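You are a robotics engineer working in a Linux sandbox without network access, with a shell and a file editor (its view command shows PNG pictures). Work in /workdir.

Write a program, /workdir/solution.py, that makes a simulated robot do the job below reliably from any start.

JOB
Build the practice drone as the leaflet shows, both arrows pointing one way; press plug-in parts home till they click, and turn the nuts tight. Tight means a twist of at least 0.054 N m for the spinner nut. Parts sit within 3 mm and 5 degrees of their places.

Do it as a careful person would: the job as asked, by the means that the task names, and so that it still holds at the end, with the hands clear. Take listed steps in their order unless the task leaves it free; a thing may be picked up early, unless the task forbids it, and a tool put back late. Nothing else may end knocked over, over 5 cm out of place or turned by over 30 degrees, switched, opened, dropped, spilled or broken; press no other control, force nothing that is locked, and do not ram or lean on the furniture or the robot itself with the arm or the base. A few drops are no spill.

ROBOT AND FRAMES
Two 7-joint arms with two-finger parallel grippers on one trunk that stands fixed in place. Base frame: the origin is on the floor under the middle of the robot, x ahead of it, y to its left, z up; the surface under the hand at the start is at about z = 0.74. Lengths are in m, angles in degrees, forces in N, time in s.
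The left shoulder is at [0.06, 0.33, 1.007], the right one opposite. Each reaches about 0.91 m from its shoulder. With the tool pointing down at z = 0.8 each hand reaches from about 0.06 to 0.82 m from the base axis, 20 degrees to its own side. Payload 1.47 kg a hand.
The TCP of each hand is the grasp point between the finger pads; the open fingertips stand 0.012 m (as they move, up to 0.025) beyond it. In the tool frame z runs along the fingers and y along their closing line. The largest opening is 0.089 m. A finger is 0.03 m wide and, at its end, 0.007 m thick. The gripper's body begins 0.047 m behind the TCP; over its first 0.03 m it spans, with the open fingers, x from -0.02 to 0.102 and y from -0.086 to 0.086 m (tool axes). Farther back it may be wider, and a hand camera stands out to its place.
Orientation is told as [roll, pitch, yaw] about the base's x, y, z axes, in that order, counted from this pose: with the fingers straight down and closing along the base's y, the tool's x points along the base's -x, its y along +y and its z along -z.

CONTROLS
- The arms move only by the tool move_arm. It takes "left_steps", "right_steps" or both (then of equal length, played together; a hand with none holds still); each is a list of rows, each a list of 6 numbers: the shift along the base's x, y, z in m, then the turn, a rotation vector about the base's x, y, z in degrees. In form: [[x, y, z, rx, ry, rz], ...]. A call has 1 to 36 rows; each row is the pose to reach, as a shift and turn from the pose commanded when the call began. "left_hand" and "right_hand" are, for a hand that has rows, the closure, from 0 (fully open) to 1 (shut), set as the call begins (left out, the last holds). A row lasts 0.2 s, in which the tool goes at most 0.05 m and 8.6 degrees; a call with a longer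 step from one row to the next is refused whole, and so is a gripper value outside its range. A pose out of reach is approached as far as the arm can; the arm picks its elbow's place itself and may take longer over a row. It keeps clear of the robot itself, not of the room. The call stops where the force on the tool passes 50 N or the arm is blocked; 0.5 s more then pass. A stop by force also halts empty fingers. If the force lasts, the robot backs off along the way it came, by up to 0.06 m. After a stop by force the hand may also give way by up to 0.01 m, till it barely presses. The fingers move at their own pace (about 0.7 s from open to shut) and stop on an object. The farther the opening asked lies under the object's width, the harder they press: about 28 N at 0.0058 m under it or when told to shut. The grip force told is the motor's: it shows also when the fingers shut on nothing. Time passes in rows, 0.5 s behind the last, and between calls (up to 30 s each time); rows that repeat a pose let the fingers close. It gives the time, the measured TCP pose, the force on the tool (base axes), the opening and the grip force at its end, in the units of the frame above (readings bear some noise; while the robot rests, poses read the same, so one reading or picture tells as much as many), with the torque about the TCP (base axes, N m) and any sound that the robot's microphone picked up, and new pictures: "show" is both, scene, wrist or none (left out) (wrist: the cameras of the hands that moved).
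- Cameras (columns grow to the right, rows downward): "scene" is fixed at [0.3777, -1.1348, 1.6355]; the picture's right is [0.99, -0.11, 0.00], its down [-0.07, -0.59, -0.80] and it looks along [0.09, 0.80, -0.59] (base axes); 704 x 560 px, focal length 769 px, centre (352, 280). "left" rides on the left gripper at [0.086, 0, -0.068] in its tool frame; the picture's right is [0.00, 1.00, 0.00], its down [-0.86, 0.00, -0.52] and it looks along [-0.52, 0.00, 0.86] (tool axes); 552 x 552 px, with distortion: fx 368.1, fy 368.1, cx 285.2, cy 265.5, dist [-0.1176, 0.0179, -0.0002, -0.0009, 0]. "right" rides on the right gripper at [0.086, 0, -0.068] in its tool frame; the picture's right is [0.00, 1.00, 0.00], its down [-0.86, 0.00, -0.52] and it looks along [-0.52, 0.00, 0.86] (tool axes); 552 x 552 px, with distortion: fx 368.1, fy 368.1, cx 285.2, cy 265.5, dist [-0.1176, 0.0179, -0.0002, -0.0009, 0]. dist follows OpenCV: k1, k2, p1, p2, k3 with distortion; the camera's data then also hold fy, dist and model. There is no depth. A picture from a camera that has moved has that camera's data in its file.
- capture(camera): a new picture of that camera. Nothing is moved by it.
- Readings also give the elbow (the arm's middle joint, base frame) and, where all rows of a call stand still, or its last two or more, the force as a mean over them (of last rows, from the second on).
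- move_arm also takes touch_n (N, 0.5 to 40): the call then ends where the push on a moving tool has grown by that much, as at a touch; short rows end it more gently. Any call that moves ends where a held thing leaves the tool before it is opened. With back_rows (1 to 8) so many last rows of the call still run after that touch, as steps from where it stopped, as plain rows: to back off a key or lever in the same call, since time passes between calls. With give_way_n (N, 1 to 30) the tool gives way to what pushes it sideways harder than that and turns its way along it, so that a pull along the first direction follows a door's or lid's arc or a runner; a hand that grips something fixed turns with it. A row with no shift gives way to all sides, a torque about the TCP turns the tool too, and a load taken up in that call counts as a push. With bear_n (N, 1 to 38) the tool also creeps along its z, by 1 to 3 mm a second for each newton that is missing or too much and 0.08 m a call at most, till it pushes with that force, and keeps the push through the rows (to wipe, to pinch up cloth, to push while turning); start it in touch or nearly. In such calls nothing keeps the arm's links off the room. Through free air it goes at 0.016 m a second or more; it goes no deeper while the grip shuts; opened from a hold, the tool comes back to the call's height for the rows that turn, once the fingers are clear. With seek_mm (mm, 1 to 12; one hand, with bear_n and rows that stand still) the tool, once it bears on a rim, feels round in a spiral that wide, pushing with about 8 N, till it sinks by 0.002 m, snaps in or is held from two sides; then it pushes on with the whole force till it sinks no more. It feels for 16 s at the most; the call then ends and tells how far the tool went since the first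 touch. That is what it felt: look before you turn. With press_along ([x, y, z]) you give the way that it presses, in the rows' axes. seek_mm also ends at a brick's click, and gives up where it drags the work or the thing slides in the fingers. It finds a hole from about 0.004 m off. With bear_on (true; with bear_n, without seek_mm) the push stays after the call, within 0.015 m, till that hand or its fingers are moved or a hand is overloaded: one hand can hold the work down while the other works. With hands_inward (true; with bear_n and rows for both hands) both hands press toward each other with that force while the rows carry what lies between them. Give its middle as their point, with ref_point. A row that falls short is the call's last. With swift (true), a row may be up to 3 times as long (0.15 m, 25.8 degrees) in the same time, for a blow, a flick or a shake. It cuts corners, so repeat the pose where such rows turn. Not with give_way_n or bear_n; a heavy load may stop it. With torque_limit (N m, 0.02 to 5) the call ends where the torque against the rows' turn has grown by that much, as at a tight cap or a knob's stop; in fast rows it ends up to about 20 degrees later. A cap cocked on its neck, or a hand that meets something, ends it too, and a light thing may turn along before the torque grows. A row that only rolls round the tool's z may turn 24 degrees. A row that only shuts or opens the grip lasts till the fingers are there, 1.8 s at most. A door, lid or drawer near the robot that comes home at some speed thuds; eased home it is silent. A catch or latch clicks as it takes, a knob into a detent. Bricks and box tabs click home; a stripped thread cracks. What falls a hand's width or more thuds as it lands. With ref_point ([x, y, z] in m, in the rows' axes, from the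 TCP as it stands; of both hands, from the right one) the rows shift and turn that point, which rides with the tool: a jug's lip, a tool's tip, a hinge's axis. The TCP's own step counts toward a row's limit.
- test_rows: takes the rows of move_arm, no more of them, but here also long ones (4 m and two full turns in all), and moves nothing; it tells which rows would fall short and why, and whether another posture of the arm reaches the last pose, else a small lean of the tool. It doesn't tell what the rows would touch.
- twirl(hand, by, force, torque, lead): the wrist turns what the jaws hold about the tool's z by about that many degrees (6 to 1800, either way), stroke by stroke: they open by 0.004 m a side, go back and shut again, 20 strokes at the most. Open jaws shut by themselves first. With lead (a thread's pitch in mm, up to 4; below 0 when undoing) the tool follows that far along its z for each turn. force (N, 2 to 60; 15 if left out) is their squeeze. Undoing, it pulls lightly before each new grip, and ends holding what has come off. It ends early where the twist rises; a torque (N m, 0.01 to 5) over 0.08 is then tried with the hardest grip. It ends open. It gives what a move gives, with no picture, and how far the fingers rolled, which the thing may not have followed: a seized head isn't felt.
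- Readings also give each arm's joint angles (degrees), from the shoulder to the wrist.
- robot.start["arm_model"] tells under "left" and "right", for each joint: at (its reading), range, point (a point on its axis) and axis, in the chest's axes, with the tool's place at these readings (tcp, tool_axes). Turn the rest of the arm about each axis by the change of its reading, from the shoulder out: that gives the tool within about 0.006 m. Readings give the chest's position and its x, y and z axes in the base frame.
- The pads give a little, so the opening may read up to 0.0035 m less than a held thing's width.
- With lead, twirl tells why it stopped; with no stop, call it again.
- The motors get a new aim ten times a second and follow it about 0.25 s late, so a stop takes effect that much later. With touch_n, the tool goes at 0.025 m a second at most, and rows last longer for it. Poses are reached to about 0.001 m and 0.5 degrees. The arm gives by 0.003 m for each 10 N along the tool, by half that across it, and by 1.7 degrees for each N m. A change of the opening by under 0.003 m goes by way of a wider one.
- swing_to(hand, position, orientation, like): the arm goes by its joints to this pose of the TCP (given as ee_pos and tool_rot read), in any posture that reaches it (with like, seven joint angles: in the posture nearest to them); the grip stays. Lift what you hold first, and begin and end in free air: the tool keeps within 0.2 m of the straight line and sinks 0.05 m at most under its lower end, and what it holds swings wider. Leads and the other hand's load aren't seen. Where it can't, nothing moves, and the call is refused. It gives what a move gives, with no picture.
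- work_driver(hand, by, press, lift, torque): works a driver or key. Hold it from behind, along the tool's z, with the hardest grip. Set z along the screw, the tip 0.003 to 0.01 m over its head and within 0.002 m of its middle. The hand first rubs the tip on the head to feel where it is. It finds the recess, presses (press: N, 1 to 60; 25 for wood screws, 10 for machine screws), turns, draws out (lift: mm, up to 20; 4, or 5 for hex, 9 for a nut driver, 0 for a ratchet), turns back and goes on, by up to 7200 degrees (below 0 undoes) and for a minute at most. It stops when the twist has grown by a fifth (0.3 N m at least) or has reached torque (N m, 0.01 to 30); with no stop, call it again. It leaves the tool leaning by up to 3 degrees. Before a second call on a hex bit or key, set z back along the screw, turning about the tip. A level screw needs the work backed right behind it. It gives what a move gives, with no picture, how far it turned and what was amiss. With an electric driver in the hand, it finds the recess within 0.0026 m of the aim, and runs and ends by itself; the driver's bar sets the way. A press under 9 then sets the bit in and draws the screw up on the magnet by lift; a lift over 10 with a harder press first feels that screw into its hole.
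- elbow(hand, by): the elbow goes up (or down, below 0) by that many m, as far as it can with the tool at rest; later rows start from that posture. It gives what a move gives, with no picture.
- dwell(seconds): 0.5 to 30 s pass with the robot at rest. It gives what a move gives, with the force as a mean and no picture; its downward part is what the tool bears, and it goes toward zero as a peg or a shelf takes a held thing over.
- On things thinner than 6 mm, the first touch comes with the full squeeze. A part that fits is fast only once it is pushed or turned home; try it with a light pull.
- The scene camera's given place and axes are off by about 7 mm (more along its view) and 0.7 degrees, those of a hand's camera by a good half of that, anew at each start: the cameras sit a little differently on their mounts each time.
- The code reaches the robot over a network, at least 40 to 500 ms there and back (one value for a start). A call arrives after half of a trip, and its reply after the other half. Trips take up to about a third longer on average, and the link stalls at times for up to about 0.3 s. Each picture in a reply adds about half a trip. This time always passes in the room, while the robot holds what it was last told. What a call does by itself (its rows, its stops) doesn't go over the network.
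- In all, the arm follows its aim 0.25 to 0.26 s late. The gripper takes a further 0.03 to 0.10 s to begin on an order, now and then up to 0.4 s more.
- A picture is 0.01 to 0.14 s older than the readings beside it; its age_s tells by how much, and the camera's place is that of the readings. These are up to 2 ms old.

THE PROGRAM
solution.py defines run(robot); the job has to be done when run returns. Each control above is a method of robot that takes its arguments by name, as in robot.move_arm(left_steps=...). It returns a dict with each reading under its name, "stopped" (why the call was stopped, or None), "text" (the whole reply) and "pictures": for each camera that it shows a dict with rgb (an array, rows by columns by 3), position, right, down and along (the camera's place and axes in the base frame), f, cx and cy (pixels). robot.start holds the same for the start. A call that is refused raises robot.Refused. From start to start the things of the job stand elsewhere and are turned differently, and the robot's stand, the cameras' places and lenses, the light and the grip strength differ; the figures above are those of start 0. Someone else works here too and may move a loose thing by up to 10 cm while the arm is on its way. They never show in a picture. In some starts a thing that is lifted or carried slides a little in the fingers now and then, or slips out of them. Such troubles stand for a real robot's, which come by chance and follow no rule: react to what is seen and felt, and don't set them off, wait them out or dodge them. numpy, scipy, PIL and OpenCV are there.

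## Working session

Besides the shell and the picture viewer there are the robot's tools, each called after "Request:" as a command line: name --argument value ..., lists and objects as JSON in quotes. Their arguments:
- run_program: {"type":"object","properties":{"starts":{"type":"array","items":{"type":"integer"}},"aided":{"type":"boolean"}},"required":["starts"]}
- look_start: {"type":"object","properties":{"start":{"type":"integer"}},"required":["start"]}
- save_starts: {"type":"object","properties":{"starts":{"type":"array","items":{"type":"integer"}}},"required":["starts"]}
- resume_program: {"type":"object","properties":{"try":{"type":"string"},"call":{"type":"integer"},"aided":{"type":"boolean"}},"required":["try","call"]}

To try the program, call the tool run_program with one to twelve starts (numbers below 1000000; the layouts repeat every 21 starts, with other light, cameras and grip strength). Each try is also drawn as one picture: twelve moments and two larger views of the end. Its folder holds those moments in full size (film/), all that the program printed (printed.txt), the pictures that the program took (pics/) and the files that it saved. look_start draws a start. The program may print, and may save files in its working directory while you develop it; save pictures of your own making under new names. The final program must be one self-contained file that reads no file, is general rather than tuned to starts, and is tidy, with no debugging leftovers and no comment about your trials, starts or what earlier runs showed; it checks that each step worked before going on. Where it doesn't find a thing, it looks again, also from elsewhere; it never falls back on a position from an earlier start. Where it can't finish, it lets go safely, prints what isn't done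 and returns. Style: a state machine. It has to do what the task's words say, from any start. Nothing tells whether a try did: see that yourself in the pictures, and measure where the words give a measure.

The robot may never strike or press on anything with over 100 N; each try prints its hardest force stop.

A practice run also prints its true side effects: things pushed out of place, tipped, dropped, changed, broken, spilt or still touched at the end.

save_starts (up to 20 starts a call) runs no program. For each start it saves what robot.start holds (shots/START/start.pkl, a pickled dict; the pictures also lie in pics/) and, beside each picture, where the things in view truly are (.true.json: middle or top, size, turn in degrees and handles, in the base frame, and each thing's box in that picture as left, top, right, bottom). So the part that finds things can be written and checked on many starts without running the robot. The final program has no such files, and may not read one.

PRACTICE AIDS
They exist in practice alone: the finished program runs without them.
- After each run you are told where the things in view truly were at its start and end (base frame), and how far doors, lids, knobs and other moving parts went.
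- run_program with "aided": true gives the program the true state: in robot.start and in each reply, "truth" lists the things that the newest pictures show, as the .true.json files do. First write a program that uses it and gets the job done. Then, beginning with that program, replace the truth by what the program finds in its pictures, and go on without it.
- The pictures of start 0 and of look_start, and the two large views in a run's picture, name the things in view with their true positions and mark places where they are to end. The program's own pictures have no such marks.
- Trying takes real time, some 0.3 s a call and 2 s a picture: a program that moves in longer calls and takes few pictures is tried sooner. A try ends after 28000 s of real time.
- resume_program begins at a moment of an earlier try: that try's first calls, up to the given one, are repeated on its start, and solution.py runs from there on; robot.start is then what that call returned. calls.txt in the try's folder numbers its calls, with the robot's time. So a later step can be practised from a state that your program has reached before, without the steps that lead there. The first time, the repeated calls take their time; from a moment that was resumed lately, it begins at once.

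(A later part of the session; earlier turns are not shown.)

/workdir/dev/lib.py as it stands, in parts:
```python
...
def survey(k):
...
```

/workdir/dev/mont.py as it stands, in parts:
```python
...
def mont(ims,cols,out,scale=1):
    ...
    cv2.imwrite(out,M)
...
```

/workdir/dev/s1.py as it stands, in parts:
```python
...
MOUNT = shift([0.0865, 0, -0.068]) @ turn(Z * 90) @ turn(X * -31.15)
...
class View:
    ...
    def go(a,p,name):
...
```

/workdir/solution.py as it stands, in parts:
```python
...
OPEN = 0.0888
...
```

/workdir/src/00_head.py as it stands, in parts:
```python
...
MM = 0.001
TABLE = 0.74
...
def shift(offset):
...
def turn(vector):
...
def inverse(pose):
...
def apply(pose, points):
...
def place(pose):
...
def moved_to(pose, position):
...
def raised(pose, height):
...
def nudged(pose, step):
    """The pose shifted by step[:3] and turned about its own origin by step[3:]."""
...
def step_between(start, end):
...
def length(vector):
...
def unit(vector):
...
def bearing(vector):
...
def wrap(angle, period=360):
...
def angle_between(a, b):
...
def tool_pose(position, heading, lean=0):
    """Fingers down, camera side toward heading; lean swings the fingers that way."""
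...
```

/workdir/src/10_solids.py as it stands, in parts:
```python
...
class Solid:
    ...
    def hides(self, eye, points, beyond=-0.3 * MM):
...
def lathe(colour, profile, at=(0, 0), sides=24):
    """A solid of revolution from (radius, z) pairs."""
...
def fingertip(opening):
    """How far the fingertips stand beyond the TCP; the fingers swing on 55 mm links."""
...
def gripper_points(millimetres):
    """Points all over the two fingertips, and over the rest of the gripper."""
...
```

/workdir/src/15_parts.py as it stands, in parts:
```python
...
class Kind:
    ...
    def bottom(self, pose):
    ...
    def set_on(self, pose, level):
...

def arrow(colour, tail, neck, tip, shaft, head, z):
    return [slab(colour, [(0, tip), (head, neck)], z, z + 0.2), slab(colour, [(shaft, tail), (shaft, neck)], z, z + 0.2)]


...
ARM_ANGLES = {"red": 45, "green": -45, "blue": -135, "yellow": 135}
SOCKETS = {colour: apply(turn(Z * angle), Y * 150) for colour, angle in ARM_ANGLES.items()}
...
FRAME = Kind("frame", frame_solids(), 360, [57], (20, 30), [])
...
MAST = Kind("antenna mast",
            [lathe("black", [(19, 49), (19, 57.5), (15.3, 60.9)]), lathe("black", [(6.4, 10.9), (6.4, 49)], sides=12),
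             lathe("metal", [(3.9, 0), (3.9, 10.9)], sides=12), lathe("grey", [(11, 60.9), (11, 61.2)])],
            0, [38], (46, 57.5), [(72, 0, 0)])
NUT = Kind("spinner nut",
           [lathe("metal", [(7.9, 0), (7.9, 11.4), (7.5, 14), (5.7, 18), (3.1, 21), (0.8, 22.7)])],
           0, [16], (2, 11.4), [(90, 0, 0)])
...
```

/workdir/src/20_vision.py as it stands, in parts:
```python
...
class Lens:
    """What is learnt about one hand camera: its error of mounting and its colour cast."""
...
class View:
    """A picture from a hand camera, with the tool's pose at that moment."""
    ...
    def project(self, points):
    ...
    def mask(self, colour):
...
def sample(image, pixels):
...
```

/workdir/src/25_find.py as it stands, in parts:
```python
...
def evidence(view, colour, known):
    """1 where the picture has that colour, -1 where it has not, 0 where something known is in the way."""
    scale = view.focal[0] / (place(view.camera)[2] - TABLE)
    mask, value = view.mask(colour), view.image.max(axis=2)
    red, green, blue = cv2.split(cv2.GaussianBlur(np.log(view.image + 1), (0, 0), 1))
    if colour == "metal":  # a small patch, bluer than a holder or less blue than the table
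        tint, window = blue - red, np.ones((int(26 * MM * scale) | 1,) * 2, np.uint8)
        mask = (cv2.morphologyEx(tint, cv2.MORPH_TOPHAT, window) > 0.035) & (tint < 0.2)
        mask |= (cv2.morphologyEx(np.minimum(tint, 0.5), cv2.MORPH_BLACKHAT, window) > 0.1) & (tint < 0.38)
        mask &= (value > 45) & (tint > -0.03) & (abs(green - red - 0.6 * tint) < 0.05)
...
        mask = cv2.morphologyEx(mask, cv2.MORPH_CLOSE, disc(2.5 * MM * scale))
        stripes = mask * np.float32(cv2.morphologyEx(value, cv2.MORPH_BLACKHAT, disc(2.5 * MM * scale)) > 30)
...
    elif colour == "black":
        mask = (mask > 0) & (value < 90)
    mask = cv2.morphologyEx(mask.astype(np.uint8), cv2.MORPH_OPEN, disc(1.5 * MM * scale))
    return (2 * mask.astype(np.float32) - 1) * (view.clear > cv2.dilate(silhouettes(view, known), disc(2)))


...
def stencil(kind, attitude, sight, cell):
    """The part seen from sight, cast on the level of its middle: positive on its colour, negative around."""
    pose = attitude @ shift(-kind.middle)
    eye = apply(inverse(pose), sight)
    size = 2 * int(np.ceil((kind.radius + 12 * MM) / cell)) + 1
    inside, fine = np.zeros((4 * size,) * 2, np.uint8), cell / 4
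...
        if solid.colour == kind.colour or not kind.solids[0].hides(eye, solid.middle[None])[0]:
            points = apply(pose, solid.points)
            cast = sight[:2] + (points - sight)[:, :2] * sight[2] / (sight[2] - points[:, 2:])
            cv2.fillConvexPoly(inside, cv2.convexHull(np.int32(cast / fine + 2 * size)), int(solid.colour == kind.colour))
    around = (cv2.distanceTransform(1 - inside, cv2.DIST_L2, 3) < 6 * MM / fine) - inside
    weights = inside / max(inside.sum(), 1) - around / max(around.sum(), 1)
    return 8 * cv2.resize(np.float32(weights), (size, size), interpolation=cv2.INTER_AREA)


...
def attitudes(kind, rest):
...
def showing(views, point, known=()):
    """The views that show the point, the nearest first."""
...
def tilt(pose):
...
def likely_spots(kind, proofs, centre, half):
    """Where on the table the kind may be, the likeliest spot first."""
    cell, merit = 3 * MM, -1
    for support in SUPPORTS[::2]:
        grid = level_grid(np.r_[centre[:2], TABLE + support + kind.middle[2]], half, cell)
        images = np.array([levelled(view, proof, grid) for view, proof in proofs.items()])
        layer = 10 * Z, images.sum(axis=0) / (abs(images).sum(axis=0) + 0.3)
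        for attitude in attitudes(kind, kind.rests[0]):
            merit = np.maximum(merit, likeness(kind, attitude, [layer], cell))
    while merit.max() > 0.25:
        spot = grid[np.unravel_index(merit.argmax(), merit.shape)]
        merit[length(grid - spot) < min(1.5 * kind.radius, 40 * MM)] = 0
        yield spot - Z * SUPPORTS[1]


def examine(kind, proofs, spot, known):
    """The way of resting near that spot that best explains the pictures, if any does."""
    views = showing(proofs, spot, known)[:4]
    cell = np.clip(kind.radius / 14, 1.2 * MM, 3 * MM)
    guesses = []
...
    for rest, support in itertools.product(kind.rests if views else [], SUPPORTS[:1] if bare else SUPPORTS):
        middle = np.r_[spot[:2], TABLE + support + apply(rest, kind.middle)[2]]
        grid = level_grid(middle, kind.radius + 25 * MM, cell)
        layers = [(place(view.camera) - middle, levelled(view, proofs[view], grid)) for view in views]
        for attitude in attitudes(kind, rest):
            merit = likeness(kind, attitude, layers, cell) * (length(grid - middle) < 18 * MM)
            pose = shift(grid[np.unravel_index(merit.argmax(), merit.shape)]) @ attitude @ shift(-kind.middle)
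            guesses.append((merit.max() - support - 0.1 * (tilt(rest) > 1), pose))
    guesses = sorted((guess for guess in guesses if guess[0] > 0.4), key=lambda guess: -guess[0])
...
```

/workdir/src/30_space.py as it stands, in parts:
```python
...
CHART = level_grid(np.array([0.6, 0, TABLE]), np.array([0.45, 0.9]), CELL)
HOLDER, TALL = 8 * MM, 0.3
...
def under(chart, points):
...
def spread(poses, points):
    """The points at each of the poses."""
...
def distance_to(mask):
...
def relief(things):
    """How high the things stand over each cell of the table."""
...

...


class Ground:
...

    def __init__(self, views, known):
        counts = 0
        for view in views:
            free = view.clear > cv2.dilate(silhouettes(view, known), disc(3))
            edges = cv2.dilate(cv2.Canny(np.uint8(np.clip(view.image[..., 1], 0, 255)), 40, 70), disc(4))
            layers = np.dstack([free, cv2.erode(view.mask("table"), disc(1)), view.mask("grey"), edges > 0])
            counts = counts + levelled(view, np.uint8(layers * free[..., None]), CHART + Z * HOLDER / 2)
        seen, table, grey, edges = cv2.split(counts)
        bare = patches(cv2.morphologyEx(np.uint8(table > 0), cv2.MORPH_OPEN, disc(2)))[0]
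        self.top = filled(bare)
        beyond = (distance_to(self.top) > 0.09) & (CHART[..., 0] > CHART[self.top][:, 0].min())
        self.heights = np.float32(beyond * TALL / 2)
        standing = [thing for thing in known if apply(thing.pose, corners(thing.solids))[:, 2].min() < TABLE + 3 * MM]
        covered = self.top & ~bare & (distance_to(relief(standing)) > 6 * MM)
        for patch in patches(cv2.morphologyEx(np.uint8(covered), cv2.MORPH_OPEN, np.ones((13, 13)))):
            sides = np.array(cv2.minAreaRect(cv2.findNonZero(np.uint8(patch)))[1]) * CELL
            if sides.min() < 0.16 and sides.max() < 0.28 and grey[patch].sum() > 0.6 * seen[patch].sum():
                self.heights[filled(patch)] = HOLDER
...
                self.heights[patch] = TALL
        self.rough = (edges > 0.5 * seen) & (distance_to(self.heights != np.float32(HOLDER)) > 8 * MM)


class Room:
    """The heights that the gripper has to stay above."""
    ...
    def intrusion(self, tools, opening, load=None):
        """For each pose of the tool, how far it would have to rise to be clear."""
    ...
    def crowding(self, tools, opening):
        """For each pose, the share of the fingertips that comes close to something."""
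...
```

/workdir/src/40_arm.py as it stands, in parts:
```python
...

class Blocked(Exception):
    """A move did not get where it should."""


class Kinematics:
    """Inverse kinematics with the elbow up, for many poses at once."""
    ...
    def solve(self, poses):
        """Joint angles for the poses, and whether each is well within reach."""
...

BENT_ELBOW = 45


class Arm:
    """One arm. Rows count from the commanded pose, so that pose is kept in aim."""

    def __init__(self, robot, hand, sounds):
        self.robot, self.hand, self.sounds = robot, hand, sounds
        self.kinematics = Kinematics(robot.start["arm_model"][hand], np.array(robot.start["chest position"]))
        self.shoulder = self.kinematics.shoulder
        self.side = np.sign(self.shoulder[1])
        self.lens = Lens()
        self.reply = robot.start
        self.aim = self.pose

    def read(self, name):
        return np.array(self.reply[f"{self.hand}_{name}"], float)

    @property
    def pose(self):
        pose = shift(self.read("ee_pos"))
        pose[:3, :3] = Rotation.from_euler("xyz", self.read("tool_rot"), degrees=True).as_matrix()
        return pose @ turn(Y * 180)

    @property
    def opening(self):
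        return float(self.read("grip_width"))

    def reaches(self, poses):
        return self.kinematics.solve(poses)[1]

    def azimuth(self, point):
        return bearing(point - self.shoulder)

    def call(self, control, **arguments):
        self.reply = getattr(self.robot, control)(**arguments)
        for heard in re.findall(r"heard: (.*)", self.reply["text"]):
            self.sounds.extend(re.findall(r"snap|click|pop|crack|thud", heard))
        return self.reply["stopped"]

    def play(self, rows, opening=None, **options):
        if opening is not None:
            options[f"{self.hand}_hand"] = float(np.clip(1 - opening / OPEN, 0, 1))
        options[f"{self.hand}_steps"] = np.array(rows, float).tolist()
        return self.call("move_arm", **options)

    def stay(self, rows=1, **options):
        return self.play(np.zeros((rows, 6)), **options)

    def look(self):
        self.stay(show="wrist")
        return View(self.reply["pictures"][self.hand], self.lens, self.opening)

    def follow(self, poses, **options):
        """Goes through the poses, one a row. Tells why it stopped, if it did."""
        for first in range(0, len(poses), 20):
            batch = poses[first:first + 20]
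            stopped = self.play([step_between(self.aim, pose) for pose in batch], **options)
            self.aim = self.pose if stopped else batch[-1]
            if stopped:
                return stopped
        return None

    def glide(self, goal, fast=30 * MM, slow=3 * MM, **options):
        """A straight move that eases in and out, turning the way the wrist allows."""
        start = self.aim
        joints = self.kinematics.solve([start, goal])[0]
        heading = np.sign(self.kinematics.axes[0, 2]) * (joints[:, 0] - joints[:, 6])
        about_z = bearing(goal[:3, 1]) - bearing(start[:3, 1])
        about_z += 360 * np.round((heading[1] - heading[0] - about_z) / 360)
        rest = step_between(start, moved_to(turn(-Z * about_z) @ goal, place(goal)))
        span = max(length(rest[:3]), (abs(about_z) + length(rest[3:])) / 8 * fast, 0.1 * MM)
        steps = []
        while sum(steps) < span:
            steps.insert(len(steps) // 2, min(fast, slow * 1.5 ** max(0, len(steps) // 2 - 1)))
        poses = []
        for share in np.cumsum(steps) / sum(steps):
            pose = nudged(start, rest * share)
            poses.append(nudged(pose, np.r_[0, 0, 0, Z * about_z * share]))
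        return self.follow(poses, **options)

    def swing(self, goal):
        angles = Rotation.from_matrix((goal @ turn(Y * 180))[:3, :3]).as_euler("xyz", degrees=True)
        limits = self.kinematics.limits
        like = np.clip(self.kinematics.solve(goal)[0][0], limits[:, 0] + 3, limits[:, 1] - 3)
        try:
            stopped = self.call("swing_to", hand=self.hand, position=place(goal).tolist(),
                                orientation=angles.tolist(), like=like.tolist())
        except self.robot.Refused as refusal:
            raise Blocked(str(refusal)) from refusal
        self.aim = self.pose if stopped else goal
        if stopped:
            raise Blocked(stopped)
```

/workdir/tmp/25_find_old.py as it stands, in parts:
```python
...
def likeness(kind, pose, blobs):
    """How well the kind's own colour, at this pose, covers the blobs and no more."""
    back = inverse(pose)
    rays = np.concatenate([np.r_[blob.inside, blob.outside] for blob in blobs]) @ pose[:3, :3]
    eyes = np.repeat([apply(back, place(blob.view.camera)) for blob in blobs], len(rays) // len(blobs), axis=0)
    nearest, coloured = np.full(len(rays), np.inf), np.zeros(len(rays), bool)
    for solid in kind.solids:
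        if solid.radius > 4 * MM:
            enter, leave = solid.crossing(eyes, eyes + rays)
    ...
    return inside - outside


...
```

View /workdir/tmp/a.png

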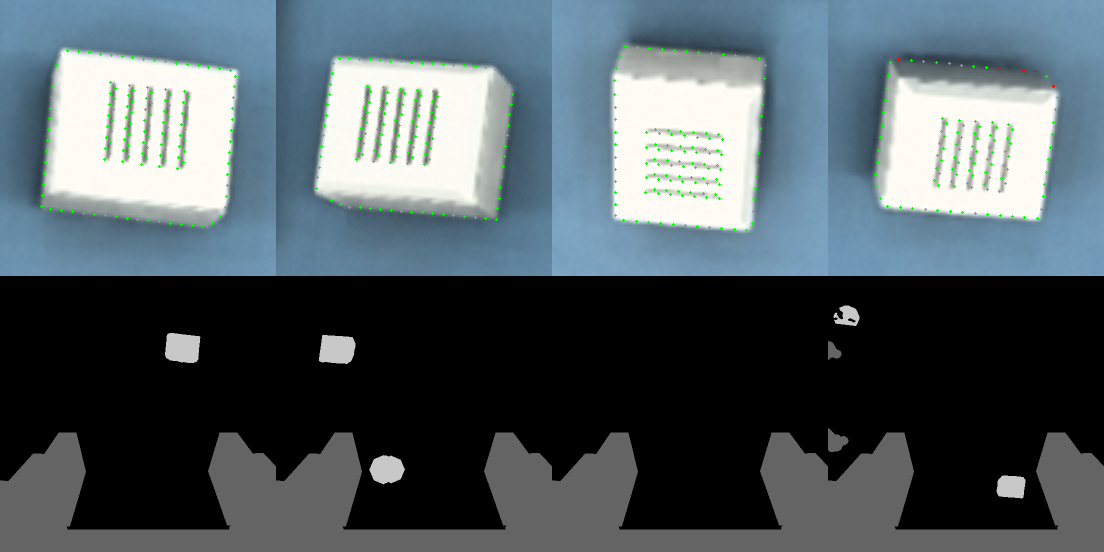

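```bash
cd /workdir && python - <<'EOF'
p='src/25_find.py';s=open(p).read()
s=s.replace('''    elif colour == "white":  # with dark stripes close by, unlike a holder
''','''    elif colour == "white":  # a small patch, or with dark stripes close by, unlike a holder
''')
s=s.replace('''        striped = np.uint8(cv2.blur(stripes, (int(18 * MM * scale),) * 2) > 0.2)
        mask &= cv2.distanceTransform(1 - striped, cv2.DIST_L2, 3) < 24 * MM * scale
''','''        plain = np.uint8(cv2.blur(stripes, (int(18 * MM * scale),) * 2) < 0.2)
        _, labels, boxes, _ = cv2.connectedComponentsWithStats(mask)
        small = boxes[:, 2:4].max(axis=1) < 0.11 * scale
        mask &= small[labels] | (cv2.distanceTransform(plain, cv2.DIST_L2, 3) < 24 * MM * scale)
''')
s=s.replace('''    for solid in kind.solids:
        if solid.colour == kind.colour or not kind.solids[0].hides''','''    for solid in kind.solids[:1] if kind is CANOPY else kind.solids:
        if solid.colour == kind.colour or not kind.solids[0].hides''')
s=s.replace('''    ring = lathe("table", [(kind.widths.max() / 2 / MM + 7, 0), (0, 1)]).points + np.r_[spot[:2], TABLE]
    bare = any(sample(view.mask("table"), view.project(ring)).mean() > 0.75 for view in views)
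''','''    ring = np.array([apply(turn(Z * angle), X * 15 * MM) for angle in range(0, 360, 15)]) + np.r_[spot[:2], TABLE]
    bare = kind is NUT and any(sample(view.mask("table"), view.project(ring)).mean() > 0.75 for view in views)
''')
open(p,'w').write(s)
p='src/30_space.py';s=open(p).read()
s=s.replace('''            else:
                self.heights[patch] = TALL
        self.heights[(self.heights > 0) & (distance_to(relief(known)) < 30 * MM)] = HOLDER
''','''            elif sides.max() > 0.35 and sides.min() > 0.08:
                self.heights[patch] = leaning_board(patch)[patch]
            elif (seen[patch] > 0).mean() > 0.5:
                self.heights[patch] = TALL
''')
s=s.replace('''class Ground:
    """The table top and whatever is on it besides the kit. All but the grey holders is taken to be tall."""
''','''def leaning_board(patch):
    """A bound on the height of the leaflet's stand, which leans back from its front edge."""
    rows = np.nonzero(patch.any(axis=1))[0]
    x, y = CHART[rows, patch[rows].argmax(axis=1), :2].T
    slope = np.median((x[30:] - x[:-30]) / (y[30:] - y[:-30])) if len(rows) > 30 else 0
    depth = CHART[..., 0] - slope * CHART[..., 1] - np.min(x - slope * y)
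    return np.minimum(0.015 + 2 * depth, TALL)


class Ground:
    """The table top and what is on it besides the kit: low grey holders, the leaflet, other things (taken as tall)."""
''')
open(p,'w').write(s)
EOF
rm tmp/parts_23.pkl tmp/parts_34.pkl tmp/parts_27.pkl tmp/parts_32.pkl
export OMP_NUM_THREADS=1;  (python dev/t3.py 21 22 23 24 25 26 27 28 > tmp/o1 2>&1 &  python dev/t3.py 29 30 31 32 33 34 35 > tmp/o2 2>&1; wait); cat tmp/o1 tmp/o2 | tr '\n' ';'; python - <<'EOF'
import pickle
for n,p in pickle.load(open('/workdir/tmp/parts_35.pkl','rb')):
    if 'nut' in n or 'mast' in n: print(n,p[:3,3].round(3),p[2,2].round(2))
EOF
grep -h -A12 "twirl" runs/009_start0/printed.txt | head -60; tail -5 runs/009_start0/calls.txt | cut -c1-300
```

```text
21 16 [] 2.0;22 16 [] 1.6;23 16 [] 1.2;24 16 [] 1.7;25 16 [] 1.7;26 16 [] 1.6;27 16 [] 1.2;28 16 [] 1.6;29 16 [] 2.0;30 16 [] 1.6;31 16 [('red motor', 90)] 1.6;32 16 [] 1.2;33 16 [] 1.7;34 15 [] 1.2;35 16 [('spinner nut', 90), ('spinner nut', 90)] 1.7;antenna mast [ 0.505 -0.264  0.748] 1.0
spinner nut [ 0.68 -0.09  0.74] 1.0
spinner nut [ 0.414 -0.171  0.74 ] 1.0
spinner nut [ 0.536 -0.485  0.748] 0.0
spinner nut [ 0.519 -0.256  0.748] 0.0
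twirl t 241.7 [445.6 139.  840.4] [0.1, -0.4, -180.0] F [-0.2, -0.8, 0.2] T [-0.01, -0.04, 0.02] w 0.0249 0.0 fingers rolled: 360.0 | strokes: 4
{'name': 'spinner nut', 'centre': [0.446, 0.139, 0.826], 'size': [0.016, 0.016, 0.022], 'yaw': 135.0, 'tilt': 0, 'foot_top_z': [0.815, 0.837]} {'name': 'black propeller', 'centre': [0.446, 0.138, 0.806], 'size': [0.17, 0.018, 0.009], 'yaw': -6.0, 'tilt': 0, 'foot_top_z': [0.801, 0.81]} {'name': 'practice drone frame', 'centre': [0.55, 0.031, 0.761], 'size': [0.248, 0.243, 0.042], 'yaw': 179.0, 'tilt': 0, 'foot_top_z': [0.74, 0.782]}
{'stopped': None, 'time_s': 241.7, 'fingers rolled': 360.0, 'strokes': 4, 'pictures': {}}
twirl t 270.0 [445.7 138.7 839.3] [0.3, -0.4, 179.6] F [0.4, -0.4, -0.5] T [0.0, -0.02, 0.0] w 0.0249 0.1 fingers rolled: 360.0 | strokes: 4
{'name': 'spinner nut', 'centre': [0.445, 0.138, 0.825], 'size': [0.016, 0.016, 0.022], 'yaw': 136.0, 'tilt': 0, 'foot_top_z': [0.814, 0.836]} {'name': 'black propeller', 'centre': [0.445, 0.138, 0.806], 'size': [0.17, 0.018, 0.009], 'yaw': -5.0, 'tilt': 0, 'foot_top_z': [0.801, 0.81]} {'name': 'practice drone frame', 'centre': [0.55, 0.031, 0.761], 'size': [0.248, 0.243, 0.042], 'yaw': 179.0, 'tilt': 0, 'foot_top_z': [0.74, 0.782]}
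{'stopped': None, 'time_s': 270.0, 'fingers rolled': 360.0, 'strokes': 4, 'pictures': {}}
twirl t 297.4 [443.9 138.4 839.1] [-0.3, -0.2, 179.8] F [-0.6, 0.6, 0.1] T [0.02, -0.01, -0.03] w 0.0249 0.1 fingers rolled: 360.0 | strokes: 4
{'name': 'spinner nut', 'centre': [0.444, 0.138, 0.824], 'size': [0.016, 0.016, 0.022], 'yaw': 136.0, 'tilt': 0, 'foot_top_z': [0.813, 0.835]} {'name': 'black propeller', 'centre': [0.444, 0.138, 0.806], 'size': [0.17, 0.018, 0.009], 'yaw': -5.0, 'tilt': 0, 'foot_top_z': [0.801, 0.81]} {'name': 'practice drone frame', 'centre': [0.549, 0.031, 0.761], 'size': [0.248, 0.243, 0.042], 'yaw': 179.0, 'tilt': 0, 'foot_top_z': [0.74, 0.782]}
{'stopped': None, 'time_s': 297.4, 'fingers rolled': 360.0, 'strokes': 4, 'pictures': {}}
twirl t 325.0 [443.9 137.5 839. ] [0.0, -0.2, 179.6] F [-0.4, 0.0, 0.6] T [-0.01, -0.01, 0.04] w 0.0249 0.1 fingers rolled: 360.0 | strokes: 4
{'name': 'spinner nut', 'centre': [0.444, 0.138, 0.823], 'size': [0.016, 0.016, 0.022], 'yaw': 137.0, 'tilt': 0, 'foot_top_z': [0.812, 0.835]} {'name': 'black propeller', 'centre': [0.444, 0.138, 0.806], 'size': [0.17, 0.018, 0.009], 'yaw': -5.0, 'tilt': 0, 'foot_top_z': [0.801, 0.81]} {'name': 'practice drone frame', 'centre': [0.549, 0.031, 0.761], 'size': [0.248, 0.243, 0.042], 'yaw': 180.0, 'tilt': 0, 'foot_top_z': [0.74, 0.782]}
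{'stopped': None, 'time_s': 325.0, 'fingers rolled': 360.0, 'strokes': 4, 'pictures': {}}
twirl t 353.0 [443.8 137.6 838.5] [-0.5, -0.6, 179.1] F [-0.9, -0.1, 0.2] T [0.0, -0.03, 0.0] w 0.0249 0.0 fingers rolled: 360.0 | strokes: 4
{'name': 'spinner nut', 'centre': [0.444, 0.138, 0.823], 'size': [0.016, 0.016, 0.022], 'yaw': 137.0, 'tilt': 0, 'foot_top_z': [0.811, 0.834]} {'name': 'black propeller', 'centre': [0.443, 0.138, 0.806], 'size': [0.17, 0.018, 0.009], 'yaw': -5.0, 'tilt': 0, 'foot_top_z': [0.801, 0.81]} {'name': 'practice drone frame', 'centre': [0.549, 0.031, 0.761], 'size': [0.248, 0.243, 0.042], 'yaw': 180.0, 'tilt': 0, 'foot_top_z': [0.74, 0.782]}
{'stopped': None, 'time_s': 353.0, 'fingers rolled': 360.0, 'strokes': 4, 'pictures': {}}
twirl t 386.4 [444.  137.6 838.4] [-0.1, -0.6, 178.1] F [0.2, 0.8, -0.3] T [0.01, -0.01, -0.01] w 0.0249 0.0 fingers rolled: 314.0 | strokes: 5 | stopped: the twist at the wrist rose to the torque asked for
{'name': 'spinner nut', 'centre': [0.443, 0.138, 0.822], 'size': [0.016, 0.016, 0.022], 'yaw': 135.0, 'tilt': 0, 'foot_top_z': [0.811, 0.833]} {'name': 'black propeller', 'centre': [0.443, 0.137, 0.806], 'size': [0.17, 0.018, 0.009], 'yaw': -3.0, 'tilt': 0, 'foot_top_z': [0.801, 0.81]} {'name': 'practice drone frame', 'centre': [0.549, 0.031, 0.761], 'size': [0.248, 0.243, 0.042], 'yaw': 180.0, 'tilt': 0, 'foot_top_z': [0.74, 0.782]}
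{'stopped': 'the twist at the wrist rose to the torque asked for', 'time_s': 386.4, 'fingers rolled': 314.0, 'strokes': 5, 'pictures': {}}
205.4672498703003
146 325.8 s move_arm
147 353.0 s twirl
148 353.8 s move_arm
149 386.4 s twirl
150 387.2 s move_arm
```

```bash
cd /workdir && cat > dev/q.py <<'EOF'
from lib import *
d,L,vs,F=survey(34);known=[Seen(FRAME.solids,F)]
parts=pickle.load(open('tmp/parts_34.pkl','rb'));print([n for n,p in parts])
print([t for t in d['truth'] if 'mast' in t['name']])
c=np.array([.47,-.28,.77]);sh=showing(vs,c,known)[:4]
ims=[np.uint8(np.clip(v.image,0,255))[:,:,::-1] for v in sh]+[np.uint8(evidence(v,'black',known)*100+100) for v in sh]
mont(ims,len(sh),'tmp/a.png',.7)
EOF
python dev/q.py
```

```text
['flight controller', 'flight battery', 'red motor', 'green motor', 'blue motor', 'yellow motor', 'orange propeller', 'orange propeller', 'black propeller', 'black propeller', 'white canopy', 'spinner nut', 'spinner nut', 'spinner nut', 'spinner nut']
[]
```

View /workdir/tmp/a.png

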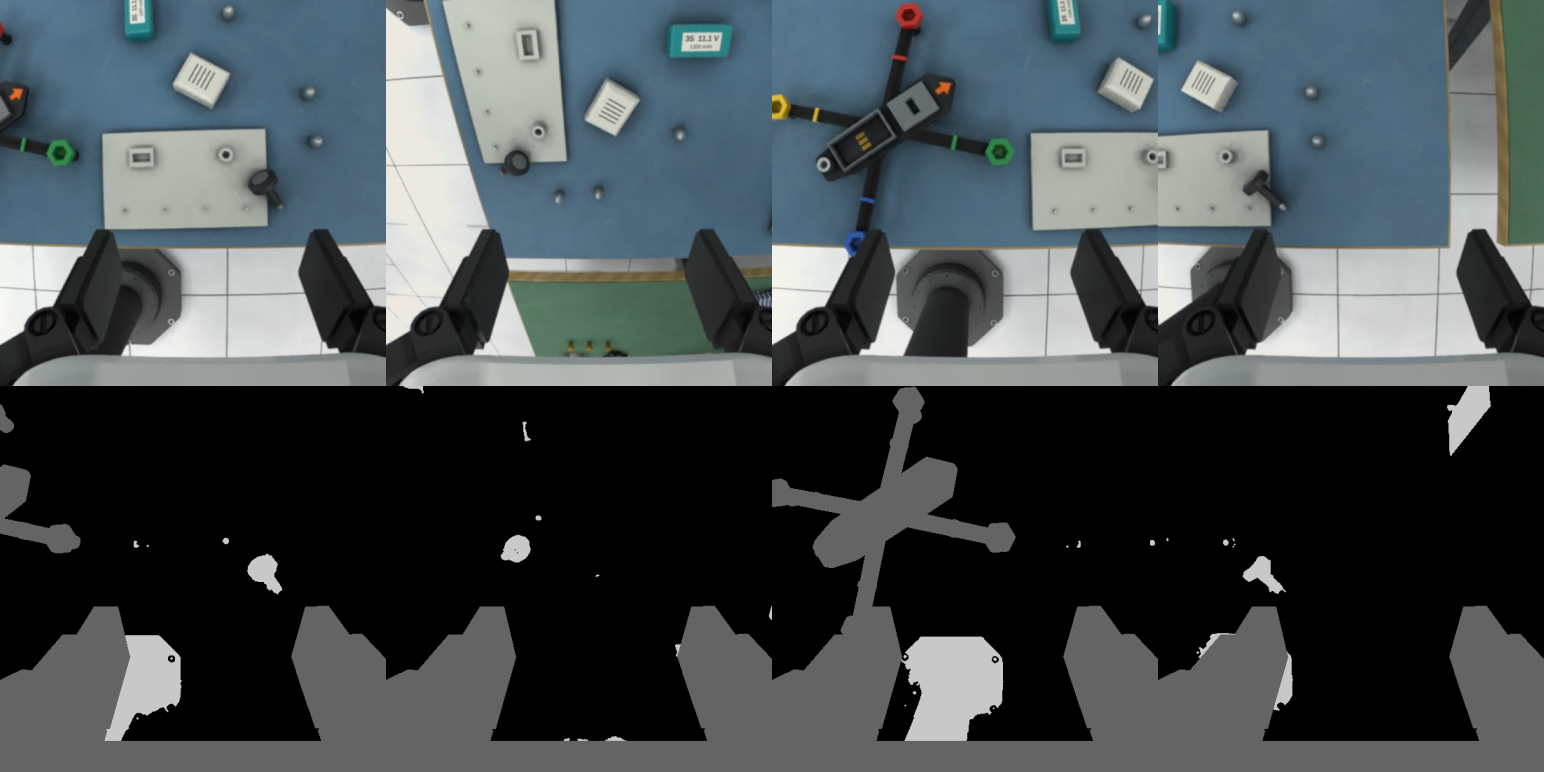

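```bash
cd /workdir && python - <<'EOF'
p='src/25_find.py';s=open(p).read()
s=s.replace('''        for attitude in attitudes(kind, kind.rests[0]):
            merit''','''        lying = [attitude for rest in kind.rests[1:2] for attitude in attitudes(kind, rest)[::3]]
        for attitude in attitudes(kind, kind.rests[0]) + lying:
            merit''')
open(p,'w').write(s)
p='src/15_parts.py';s=open(p).read()
s=s.replace("[(72, 0, 0)])","[(72, 0, 0), (62, 0, 0), (180, 0, 0)])")
open(p,'w').write(s)

p='src/40_arm.py';s=open(p).read()
s=s.replace('''class Blocked(Exception):
    """A move did not get where it should."""
''','''BENT_ELBOW = 45  # with a straighter elbow a pose counts as out of reach
CRUISE = 75 * MM  # the least height over the table at which anything travels


class Setback(Exception):
    """Something did not go as planned."""
''').replace("Blocked","Setback").replace('''BENT_ELBOW = 45


class Arm''','class Arm')
a=s.index('class Arm:')
s=s[:a]+'''class Arm:
    """One arm. Rows count from the commanded pose, so that pose is kept in aim."""

    def __init__(self, robot, hand, sounds):
        self.robot, self.hand, self.sounds = robot, hand, sounds
        self.kinematics = Kinematics(robot.start["arm_model"][hand], np.array(robot.start["chest position"]))
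        self.shoulder = self.kinematics.shoulder
        self.side = np.sign(self.shoulder[1])
        self.lens = Lens()
        self.reply = robot.start
        self.aim = self.pose
        self.bias = np.zeros(6)  # from where the last picture had the tool to its aim

    def read(self, name):
        return np.array(self.reply[f"{self.hand}_{name}"], float)

    @property
    def pose(self):
        pose = shift(self.read("ee_pos"))
        pose[:3, :3] = Rotation.from_euler("xyz", self.read("tool_rot"), degrees=True).as_matrix()
        return pose @ turn(Y * 180)

    @property
    def opening(self):
        return float(self.read("grip_width"))

    def azimuth(self, point):
        return bearing(point - self.shoulder)

    def distance(self, points):
        return length((points - self.shoulder)[..., :2])

    def strain(self, poses):
        """How awkward each pose is; infinite if it is out of reach."""
        poses = np.reshape(poses, (-1, 4, 4))
        strain = np.full(len(poses), np.inf)
        hopeful = length(poses[:, :3, 3] - 0.25 * poses[:, :3, 2] - self.shoulder) < 0.74
        if hopeful.any():
            joints, reached = self.kinematics.solve(poses[hopeful])
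            roll = abs(joints[:, 6])
            awkward = 0.02 * roll + 0.3 * np.maximum(roll - 120, 0) + 0.2 * np.maximum(60 - joints[:, 3], 0)
            strain[hopeful] = np.where(reached, awkward + 0.1 * abs(joints[:, 4]), np.inf)
        return strain

    def call(self, control, **arguments):
        try:
            self.reply = getattr(self.robot, control)(**arguments)
        except self.robot.Refused as refusal:
            raise Setback(str(refusal)) from refusal
        for heard in re.findall(r"heard: (.*)", self.reply["text"]):
            self.sounds.extend(re.findall(r"snap|click|pop|crack|thud", heard))
        return self.reply["stopped"]

    def play(self, rows, opening=None, **options):
        if opening is not None:
            options[f"{self.hand}_hand"] = float(np.clip(1 - opening / OPEN, 0, 1))
        options[f"{self.hand}_steps"] = np.array(rows, float).tolist()
        return self.call("move_arm", **options)

    def stay(self, rows=1, **options):
        return self.play(np.zeros((rows, 6)), **options)

    def look(self):
        self.stay(show="wrist")
        view = View(self.reply["pictures"][self.hand], self.lens, self.opening)
        self.bias = step_between(view.tool, self.aim)
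        return view

    def weigh(self):
        """The mean upward force on the tool."""
        self.stay(5)
        return self.read("mean force")[2]

    def follow(self, poses, **options):
        """Goes through the poses, one a row. Tells why it stopped, if it did."""
        for first in range(0, len(poses), 20):
            batch = poses[first:first + 20]
            stopped = self.play([step_between(self.aim, pose) for pose in batch], **options)
            miss = step_between(self.pose, batch[-1])
            if not stopped and (length(miss[:3]) > 8 * MM or length(miss[3:]) > 4):
                stopped = "the arm fell short"
            self.aim = self.pose if stopped else batch[-1]
            if stopped:
                return stopped
        return None

    def line(self, start, goal, fast=30 * MM, slow=3 * MM):
        """Poses along a straight move that eases in and out, turning the way the wrist allows."""
        middle = [self.azimuth(place(pose)) for pose in (start, goal)]
        first, last = (along + wrap(bearing(pose[:3, 1]) + 90 - along) for along, pose in zip(middle, (start, goal)))
        rest = step_between(start, moved_to(turn(Z * (first - last)) @ goal, place(goal)))
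        span = max(length(rest[:3]), (abs(last - first) + length(rest[3:])) / 8 * fast, 0.1 * MM)
        steps = []
        while sum(steps) < span:
            steps.insert(len(steps) // 2, min(fast, slow * 1.5 ** max(0, len(steps) // 2 - 1)))
        return [nudged(nudged(start, rest * share), np.r_[0, 0, 0, Z * (last - first) * share])
                for share in np.cumsum(steps) / sum(steps)]

    def move(self, goal, fast=30 * MM, **options):
        stopped = self.follow(self.line(self.aim, goal, fast), **options)
        if stopped:
            raise Setback(stopped)

    def rise(self, height):
        self.move(raised(self.aim, height), fast=8 * MM)

    def creep(self, goal, force, pace=1.5 * MM):
        """Moves slowly; tells whether it met that force on the way."""
        return bool(self.follow(self.line(self.aim, goal, pace), touch_n=force))

    def press(self, force, rows=np.zeros((3, 6)), **options):
        self.play(rows, bear_n=force, press_along=[0, 0, -1], **options)
        self.aim = self.pose

    def travel(self, goal, room, load=None, **options):
        """Goes up, across and down to the goal, over everything in the room; load: points of what it holds."""
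        if length(place(goal) - place(self.aim)) > 0.02 or length(step_between(self.aim, goal)[3:]) > 10:
            path = np.array(self.line(self.aim, goal, 10 * MM, 10 * MM) + [self.aim])
            opening = max(self.opening, options.get("opening", 0))
            points = np.concatenate([*gripper_points(round(opening / MM)), *([] if load is None else [load])])
            lack = np.maximum(room.intrusion(path, opening, load) + 0.02,
                              TABLE + CRUISE - spread(path, points)[..., 2].min(axis=1))
            level = (path[:, 2, 3] + lack)[lack > 0].max(initial=0)
            if level > self.aim[2, 3] + 5 * MM:
                self.move(raised(self.aim, level - self.aim[2, 3]))
            if level > goal[2, 3] + 5 * MM:
                self.move(raised(goal, level - goal[2, 3]), **options)
        self.move(goal, **options)

    def swing(self, goal):
        angles = Rotation.from_matrix((goal @ turn(Y * 180))[:3, :3]).as_euler("xyz", degrees=True)
        limits = self.kinematics.limits
        like = np.clip(self.kinematics.solve(goal)[0][0], limits[:, 0] + 3, limits[:, 1] - 3)
        stopped = self.call("swing_to", hand=self.hand, position=place(goal).tolist(),
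                            orientation=angles.tolist(), like=like.tolist())
        self.aim = self.pose if stopped else goal
        if stopped:
            raise Setback(stopped)

    def climb(self):
        if self.aim[2, 3] < TABLE + 0.2:
            goal = raised(self.aim, TABLE + 0.22 - self.aim[2, 3])
            self.move(goal)

    def park(self):
        self.climb()
        self.swing(tool_pose([0.33, 0.6 * self.side, TABLE + 0.31], 45 * self.side))


'''
open(p,'w').write(s)
EOF
cat > src/50_plan.py <<'EOF'
# ---------------------------------------------------------------- planning

SLACK = 12 * MM  # how much wider than a part the fingers open
UPRIGHT_REACH = 0.69  # from a shoulder, with the fingers straight down

Grip = namedtuple("Grip", "cost lean width pose")  # pose: the tool in the part's frame
Plan = namedtuple("Plan", "cost arm grip goal")


@functools.lru_cache(maxsize=None)
def grips(kind):
    """Ways to hold the part across its axis, the firmest first; lean is the angle of the fingers to that axis."""
    if kind.period in (0, 60):
        widths = dict.fromkeys(range(0, 360, 15), kind.widths[0])
    else:
        widths = {90 * i + half: width for i, width in enumerate(kind.widths) for half in (0, 180)}
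    leans = {side * lean for side in (-1, 1) for lean in (0, 10, 20, 30, 37, 45, 53, 60, 75, 90, 105, 127, 135, 143, 180)}
    found = []
    for heading, lean, bite, slide in itertools.product(widths, sorted(leans), (1, 0.5, 0), (0, -6, 6)):
        width = widths[heading]
        pose = tool_pose(Z * kind.band.mean(), heading, lean) @ shift([slide * MM, 0, bite * np.ptp(kind.band) / 2 - fingertip(width)])
        found.append(Grip(0.5 * abs(lean) + 8 * (1 - bite) + 0.5 * abs(slide) + 200 * width, abs(lean), width, pose))
    return sorted(found, key=lambda grip: grip.cost)


def awkwardness(arm, tools, width, room, floor):
    """The cost of each pose of the tool at a part whose lowest point is at floor; infinite if it can't be taken."""
    tools = np.reshape(tools, (-1, 4, 4))
    cost = np.full(len(tools), np.inf)
    tips = gripper_points(round(width / MM))[0]
    fine = spread(tools, tips)[..., 2].min(axis=1) > floor + 0.9 * MM
    fine[fine] = room.intrusion(tools[fine], width + SLACK) < 0
    cost[fine] = arm.strain(tools[fine]) + 40 * room.crowding(tools[fine], width + SLACK)
    return cost


def holds_on(arm, part, room, most_lean):
    """The grips that this arm can take on the part where it is, the best first."""
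    options = [grip for grip in grips(part.kind) if grip.lean <= most_lean]
    tools = part.pose @ np.array([grip.pose for grip in options])
    slant = np.degrees(np.arcsin(abs(tools[:, 2, 1])))
    widths, costs = np.array([grip.width for grip in options]), np.full(len(options), np.inf)
    for width in part.kind.widths:
        chosen = (widths == width) & (slant < min(slant.min() + 10, 25)) & (tools[:, 2, 2] < -0.45)
        costs[chosen] = awkwardness(arm, tools[chosen], width, room, part.kind.bottom(part.pose)) + slant[chosen]
    holds = [grip._replace(cost=grip.cost + cost) for grip, cost in zip(options, costs) if cost < np.inf]
    return sorted(holds, key=lambda grip: grip.cost)


def plan_move(kind, holds, goals, room):
    """The best arm, grip and goal, from each arm's holds; None if there is none."""
    best, goals = Plan(np.inf, None, None, None), np.array(goals)
    floors = np.array([max(kind.bottom(goal) - 4 * MM * (goal[2, 3] < TABLE + 0.02), TABLE) for goal in goals])
    for arm, options in holds.items():
        for width in set(kind.widths):
            fitting = [grip for grip in options if grip.width == width]
            size = max(4, 200 // len(goals))
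            for first in range(0, len(fitting), size):
                batch = fitting[first:first + size]
                if batch[0].cost >= best.cost:
                    break
                tools = np.array([goals @ grip.pose for grip in batch])
                costs = awkwardness(arm, tools, width, room, np.tile(floors, len(batch))).reshape(len(batch), -1)
                costs += np.array([[grip.cost] for grip in batch])
                if costs.min() < best.cost:
                    i, j = np.unravel_index(costs.argmin(), costs.shape)
                    best = Plan(costs[i, j], arm, batch[i], goals[j])
    return best if best.arm else None


def seats(kind, seat):
    """The seat, in each of the turns in which the part fits it."""
    return [seat @ turn(Z * yaw) for yaw in range(0, 360, kind.period or 15)]


def plan_fitting(arms, part, seat, room):
    """A way to bring the part to its seat in one go. A nut has to be held along its axis to be turned."""
    most_lean = {NUT: 0, MAST: 75}.get(part.kind, 30)
    if tilt(part.pose) > 30 and part.kind is not MAST:
        return None
    return plan_move(part.kind, {arm: holds_on(arm, part, room, most_lean) for arm in arms}, seats(part.kind, seat), room)


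def free_spots(part, room, arms):
    """Bare spots for the part within easy reach of one of the arms, the roomy and near ones first."""
    clearance = room.clearance() - length(part.kind.points[:, :2]).max()
    reach = np.min([abs(arm.distance(CHART) - 0.47) for arm in arms], axis=0)
    merit = np.minimum(clearance, 0.05) - 0.08 * length(CHART - place(part.pose)) - 0.05 * reach
    merit[(clearance < 0.015) | (reach > UPRIGHT_REACH - 0.48)] = -np.inf
    while merit.max() > -np.inf:
        spot = CHART[np.unravel_index(merit.argmax(), merit.shape)]
        merit[length(CHART - spot) < 0.06] = -np.inf
        yield spot


def stances(part, spot, remaining, gap):
    """The part over the spot, in all turns, raised toward upright till that much tilt remains."""
    axis = unit(np.cross(part.pose[:3, 2], Z)) if tilt(part.pose) < 170 else part.pose[:3, 0]
    attitude = turn(axis * (tilt(part.pose) - remaining)) @ moved_to(part.pose, 0) @ shift(-part.kind.middle)
    return [part.kind.set_on(shift(spot) @ turn(Z * yaw) @ attitude, TABLE + gap) for yaw in range(0, 360, 30)]


def plan_relay(arms, part, room, spots, useful):
    """A way to stand the part on one of the spots, in a pose that is useful; else to leave it handier than it is."""
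    holds = {arm: holds_on(arm, part, room, 180) for arm in arms}
    spots = list(itertools.islice(spots, 12))
    ways = [(0, 0)]
    if tilt(part.pose) > 30:
        ways = [(0, 0), (0, 4 * MM), (15, 2 * MM), (tilt(part.pose), 0)] if tilt(part.pose) < 135 else [(90, 0)]
    for (remaining, gap), spot in itertools.product(ways, spots):
        goals = stances(part, spot, remaining, gap)
        if remaining > 30:
            nearest = min(arms, key=lambda arm: arm.distance(spot))
            goals.sort(key=lambda goal: goal[:3, 2] @ (spot - nearest.shoulder))
            del goals[2:]
        plan = plan_move(part.kind, holds, goals, room)
        if plan and (tilt(part.pose) > 30 or useful(Part(part.kind, plan.goal))):
            return plan
    return None


def frame_grips():
    """The tool holding the frame by its battery tray or by one of its arms."""
    handles = [(np.array([0, -12, 31.5]), 90, 41.8)]
    handles += [(apply(turn(Z * angle), [0, 68, 19]), angle + 90, 16.4) for angle in ARM_ANGLES.values()]
    return [Grip(10 * (width < 30), 0, width * MM, tool_pose(point * MM + Z * fingertip(width * MM), heading + half))
            for point, heading, width in handles for half in (0, 180)]


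SOCKET_POINTS = np.array(list(SOCKETS.values())) * MM


def overreach(arms, frames):
    """For each pose of the frame, arm and socket: how far the socket is beyond that arm's reach."""
    return np.stack([arm.distance(spread(frames, SOCKET_POINTS)) for arm in arms], axis=1) - UPRIGHT_REACH


def plan_slide(arms, frame, ground, loose):
    """Where to slide the frame so that every socket is in reach, and the loose parts that are in the way."""
    steps = np.array([(x, y, 0, 0, 0, yaw) for x in np.arange(-0.24, 0.01, 0.015) for y in np.arange(-0.15, 0.16, 0.015)
                      for yaw in range(-40, 41, 10)])
    beyond = overreach(arms, [nudged(frame, step) for step in steps])
    fine = beyond.min(axis=1).max(axis=1) < -5 * MM
    steps, beyond = steps[fine], beyond[fine]
    paths = np.array([[nudged(frame, step * share) for share in np.linspace(0.1, 1, 10)] for step in steps])
    costs = (beyond > 0).sum(axis=(1, 2)) + 20 * np.maximum(beyond - 0.08, 0).sum(axis=(1, 2))
    costs += 10 * length(steps[:, :3]) + abs(steps[:, 5]) / 30
    space = Room(ground, []).clearance()
    least = np.minimum(under(space, apply(frame, SOCKET_POINTS)) - CELL, 0.025)
    costs[(under(space, spread(paths, SOCKET_POINTS)) < least).reshape(len(steps), -1).any(axis=1)] = np.inf
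    shape = distance_to(relief([Seen(FRAME.solids, frame)]))
    backs = frame @ np.linalg.inv(paths)
    blocking = []
    for part in loose:
        points = apply(part.pose, part.kind.points)
        points = points[ConvexHull(points[:, :2]).vertices]
        gaps = under(shape, spread(backs, points)).reshape(len(steps), -1).min(axis=1)
        blocking.append(gaps < min(under(shape, points).min() - CELL, 0.015))
        costs += blocking[-1] * (12 if part.kind is MAST else 3)
    if costs.min(initial=np.inf) == np.inf:
        raise Setback("the frame can't be brought into reach")
    return paths[costs.argmin(), -1], [part for part, blocks in zip(loose, blocking) if blocks[costs.argmin()]]


def aimed_at(target, distance, heading, lean):
    """The pose of the tool in which its camera looks at the target from that distance."""
    pose = tool_pose(np.zeros(3), heading, lean)
    return moved_to(pose, target - apply(pose @ MOUNT, Z * distance))


def viewpoints(arm, target, distance, room, things):
    """Two poses from which the camera sees the target: from above, and well to one side of that."""
    poses = np.array([aimed_at(target, distance * farther, arm.azimuth(target) + heading, lean)
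                      for farther in (1, 1.3, 1.7) for heading in range(-120, 121, 30) for lean in (0, 31, 55)])
    eyes = (poses @ MOUNT)[:, :3, 3]
    costs = arm.strain(poses) + 100 * length(eyes - target)
    costs[room.intrusion(poses, OPEN) > -0.02] = np.inf
    for thing in things:
        start = apply(inverse(thing.pose), target)
        for solid in thing.solids:
            costs += 20 * solid.hides(start, apply(inverse(thing.pose), eyes))
    first = (costs + 0.3 * angle_between(eyes - target, Z)).argmin()
    second = (costs + np.maximum(30 - angle_between(eyes - target, eyes[first] - target), 0)).argmin()
    return poses[[first, second]] if costs[first] < np.inf else []


EOF
cat >> src/15_parts.py <<'EOF'
EOF
python - <<'EOF'
p='/workdir/src/15_parts.py';s=open(p).read()
s=s.replace('''def arrow(''','''class Part:
    """A part, and where it is thought to be."""

    def __init__(self, kind, pose):
        self.kind, self.solids, self.pose = kind, kind.solids, pose

    @property
    def middle(self):
        return apply(self.pose, self.kind.middle)


def arrow(''',1)
open(p,'w').write(s)
EOF
rm tmp/parts_34.pkl; python dev/t3.py 34; sed -n 1,60p runs/009_start0/printed.txt | grep -v "^{" | cut -c1-220 | head -30
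```

```text
34 15 [] 1.1
['stopped', 'text', 'time_s', 'left_ee_pos', 'left_tool_rot', 'left_contact_force', 'left_mean force', 'left_torque', 'left_grip_width', 'left_gripper_force', 'left_joint angles', 'left_elbow', 'right_ee_pos', 'right_too
swing t 168.2 ik [-26.6 -18.4   0.  130.2  -0.   68.3  63.4] 0.0 got [-26.0, -18.4, -0.5, 130.1, -0.3, 68.3, 63.6] err mm [-0.1  0.4  0.5] [ 0.1  0.  -0. ] None
swing t 169.7 ik [  6.3  -6.6   0.  132.4   0.   54.2 -83.7] 0.0 got [5.1, -6.6, 1.4, 132.5, -0.2, 54.2, -83.6] err mm [-0.5  0.8 -0.7] [-0.3 -0.   0.3] None
swing t 175.2 ik [  -4.6   -4.3    0.   152.  -119.7   -2.7  115.8] 0.0 got [-7.0, -4.5, 2.4, 152.4, -118.0, -2.6, 114.0] err mm [-0.3  0.2 -0.2] [-0.3  0.1 -0.1] None
swing t 179.2 ik [  6.8   2.    0.  138.1   0.   39.8  96.8] 0.0 got [-2.0, 1.9, 8.7, 138.2, -0.3, 39.9, 97.0] err mm [-0.6 -0.1  0.3] [ 0.1 -0.   0. ] None
swing t 182.8 ik [  5.1  19.8   0.  111.1   1.9  69.    4.1] 0.0 got [4.7, 19.9, 0.4, 111.0, 1.6, 69.1, 4.2] err mm [ 0.  -0.1 -0.3] [-0.1  0.1  0.1] None
swing t 185.0 ik [  6.3   3.7   0.  138.8   0.   37.5   6.3] 0.0 got [5.8, 3.7, 0.5, 138.8, -0.2, 37.4, 6.6] err mm [-0.1 -0.1  0.1] [-0.1 -0.1 -0.1] None
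down 0.7750 t 189.5 [ 474.6 -284.2  775.1] [0.1, 0.1, 179.9] F [0.4, 0.6, -0.1] T [0.0, 0.02, 0.04] w 0.0276 0.1 
shut t 190.7 [ 474.5 -284.   775.1] [0.1, 0.1, 179.9] F [0.1, -0.4, 0.3] T [-0.02, 0.0, 0.03] w 0.0156 28.1 
lift t 193.0 [ 474.2 -284.1  787.6] [0.1, 0.1, 179.9] F [-0.1, -0.4, -0.1] T [-0.01, 0.02, -0.03] w 0.0156 27.9 
lift t 196.0 [ 475.4 -284.1  895.2] [0.1, 0.2, 179.9] F [0.1, 1.2, -0.4] T [0.02, 0.0, 0.01] w 0.0156 27.9 
swing t 199.3 ik [50.5 29.5  0.  87.2 -0.  63.3 50.5] 0.0 got [49.9, 29.4, 0.7, 87.2, -0.6, 63.3, 50.9] err mm [ 0.7 -0.7  0. ] [-0.1 -0.1 -0.1] None
over [446.  138.2 835. ] t 203.3 [445.9 137.8 847.7] [0.1, 0.1, 179.9] F [-0.2, -0.9, -0.7] T [-0.01, 0.04, 0.03] w 0.0156 28.0 
  step t 205.6 [445.2 138.6 846.7] [0.1, 0.1, 179.9] F [-0.2, 0.2, 0.9] T [-0.03, 0.02, 0.01] w 0.0156 28.3 
  step t 206.8 [445.6 138.6 845.6] [0.1, 0.1, 179.9] F [0.2, -0.8, -1.0] T [0.01, 0.01, 0.0] w 0.0156 27.5 
  step t 208.0 [445.4 138.3 844.7] [0.1, 0.1, 179.9] F [0.4, -0.6, 0.1] T [-0.02, 0.02, -0.02] w 0.0156 28.2 
  step t 209.2 [445.3 138.5 843.5] [0.1, 0.1, 179.9] F [0.5, -0.4, -0.4] T [-0.02, -0.02, 0.0] w 0.0156 27.8 
  step t 210.4 [445.4 138.6 843.6] [0.1, 0.1, 179.9] F [0.8, -0.4, -0.2] T [-0.01, -0.01, 0.03] w 0.0156 28.7 
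  step t 211.6 [445.2 138.4 841. ] [0.2, 0.1, 180.0] F [-0.8, 0.6, -0.3] T [-0.03, 0.01, -0.01] w 0.0156 27.3 
  step t 212.8 [446.  139.3 840.9] [0.1, 0.2, 179.9] F [1.3, 0.8, 2.0] T [0.01, -0.04, 0.0] w 0.0156 27.6 
  step t 214.0 [445.9 139.3 840.9] [0.1, 0.2, 179.9] F [1.7, 1.5, 1.9] T [0.0, -0.03, 0.01] w 0.0156 27.7 
  step t 215.2 [445.9 138.9 840.7] [0.0, 0.1, 180.0] F [-0.4, 1.8, 4.3] T [-0.01, 0.0, 0.0] w 0.0156 27.8 heard: pop
twirl t 241.7 [445.6 139.  840.4] [0.1, -0.4, -180.0] F [-0.2, -0.8, 0.2] T [-0.01, -0.04, 0.02] w 0.0249 0.0 fingers rolled: 360.0 | strokes: 4
twirl t 270.0 [445.7 138.7 839.3] [0.3, -0.4, 179.6] F [0.4, -0.4, -0.5] T [0.0, -0.02, 0.0] w 0.0249 0.1 fingers rolled: 360.0 | strokes: 4
twirl t 297.4 [443.9 138.4 839.1] [-0.3, -0.2, 179.8] F [-0.6, 0.6, 0.1] T [0.02, -0.01, -0.03] w 0.0249 0.1 fingers rolled: 360.0 | strokes: 4
twirl t 325.0 [443.9 137.5 839. ] [0.0, -0.2, 179.6] F [-0.4, 0.0, 0.6] T [-0.01, -0.01, 0.04] w 0.0249 0.1 fingers rolled: 360.0 | strokes: 4
twirl t 353.0 [443.8 137.6 838.5] [-0.5, -0.6, 179.1] F [-0.9, -0.1, 0.2] T [0.0, -0.03, 0.0] w 0.0249 0.0 fingers rolled: 360.0 | strokes: 4
twirl t 386.4 [444.  137.6 838.4] [-0.1, -0.6, 178.1] F [0.2, 0.8, -0.3] T [0.01, -0.01, -0.01] w 0.0249 0.0 fingers rolled: 314.0 | strokes: 5 | stopped: the twist at the wrist rose to the torque asked for
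205.4672498703003
```

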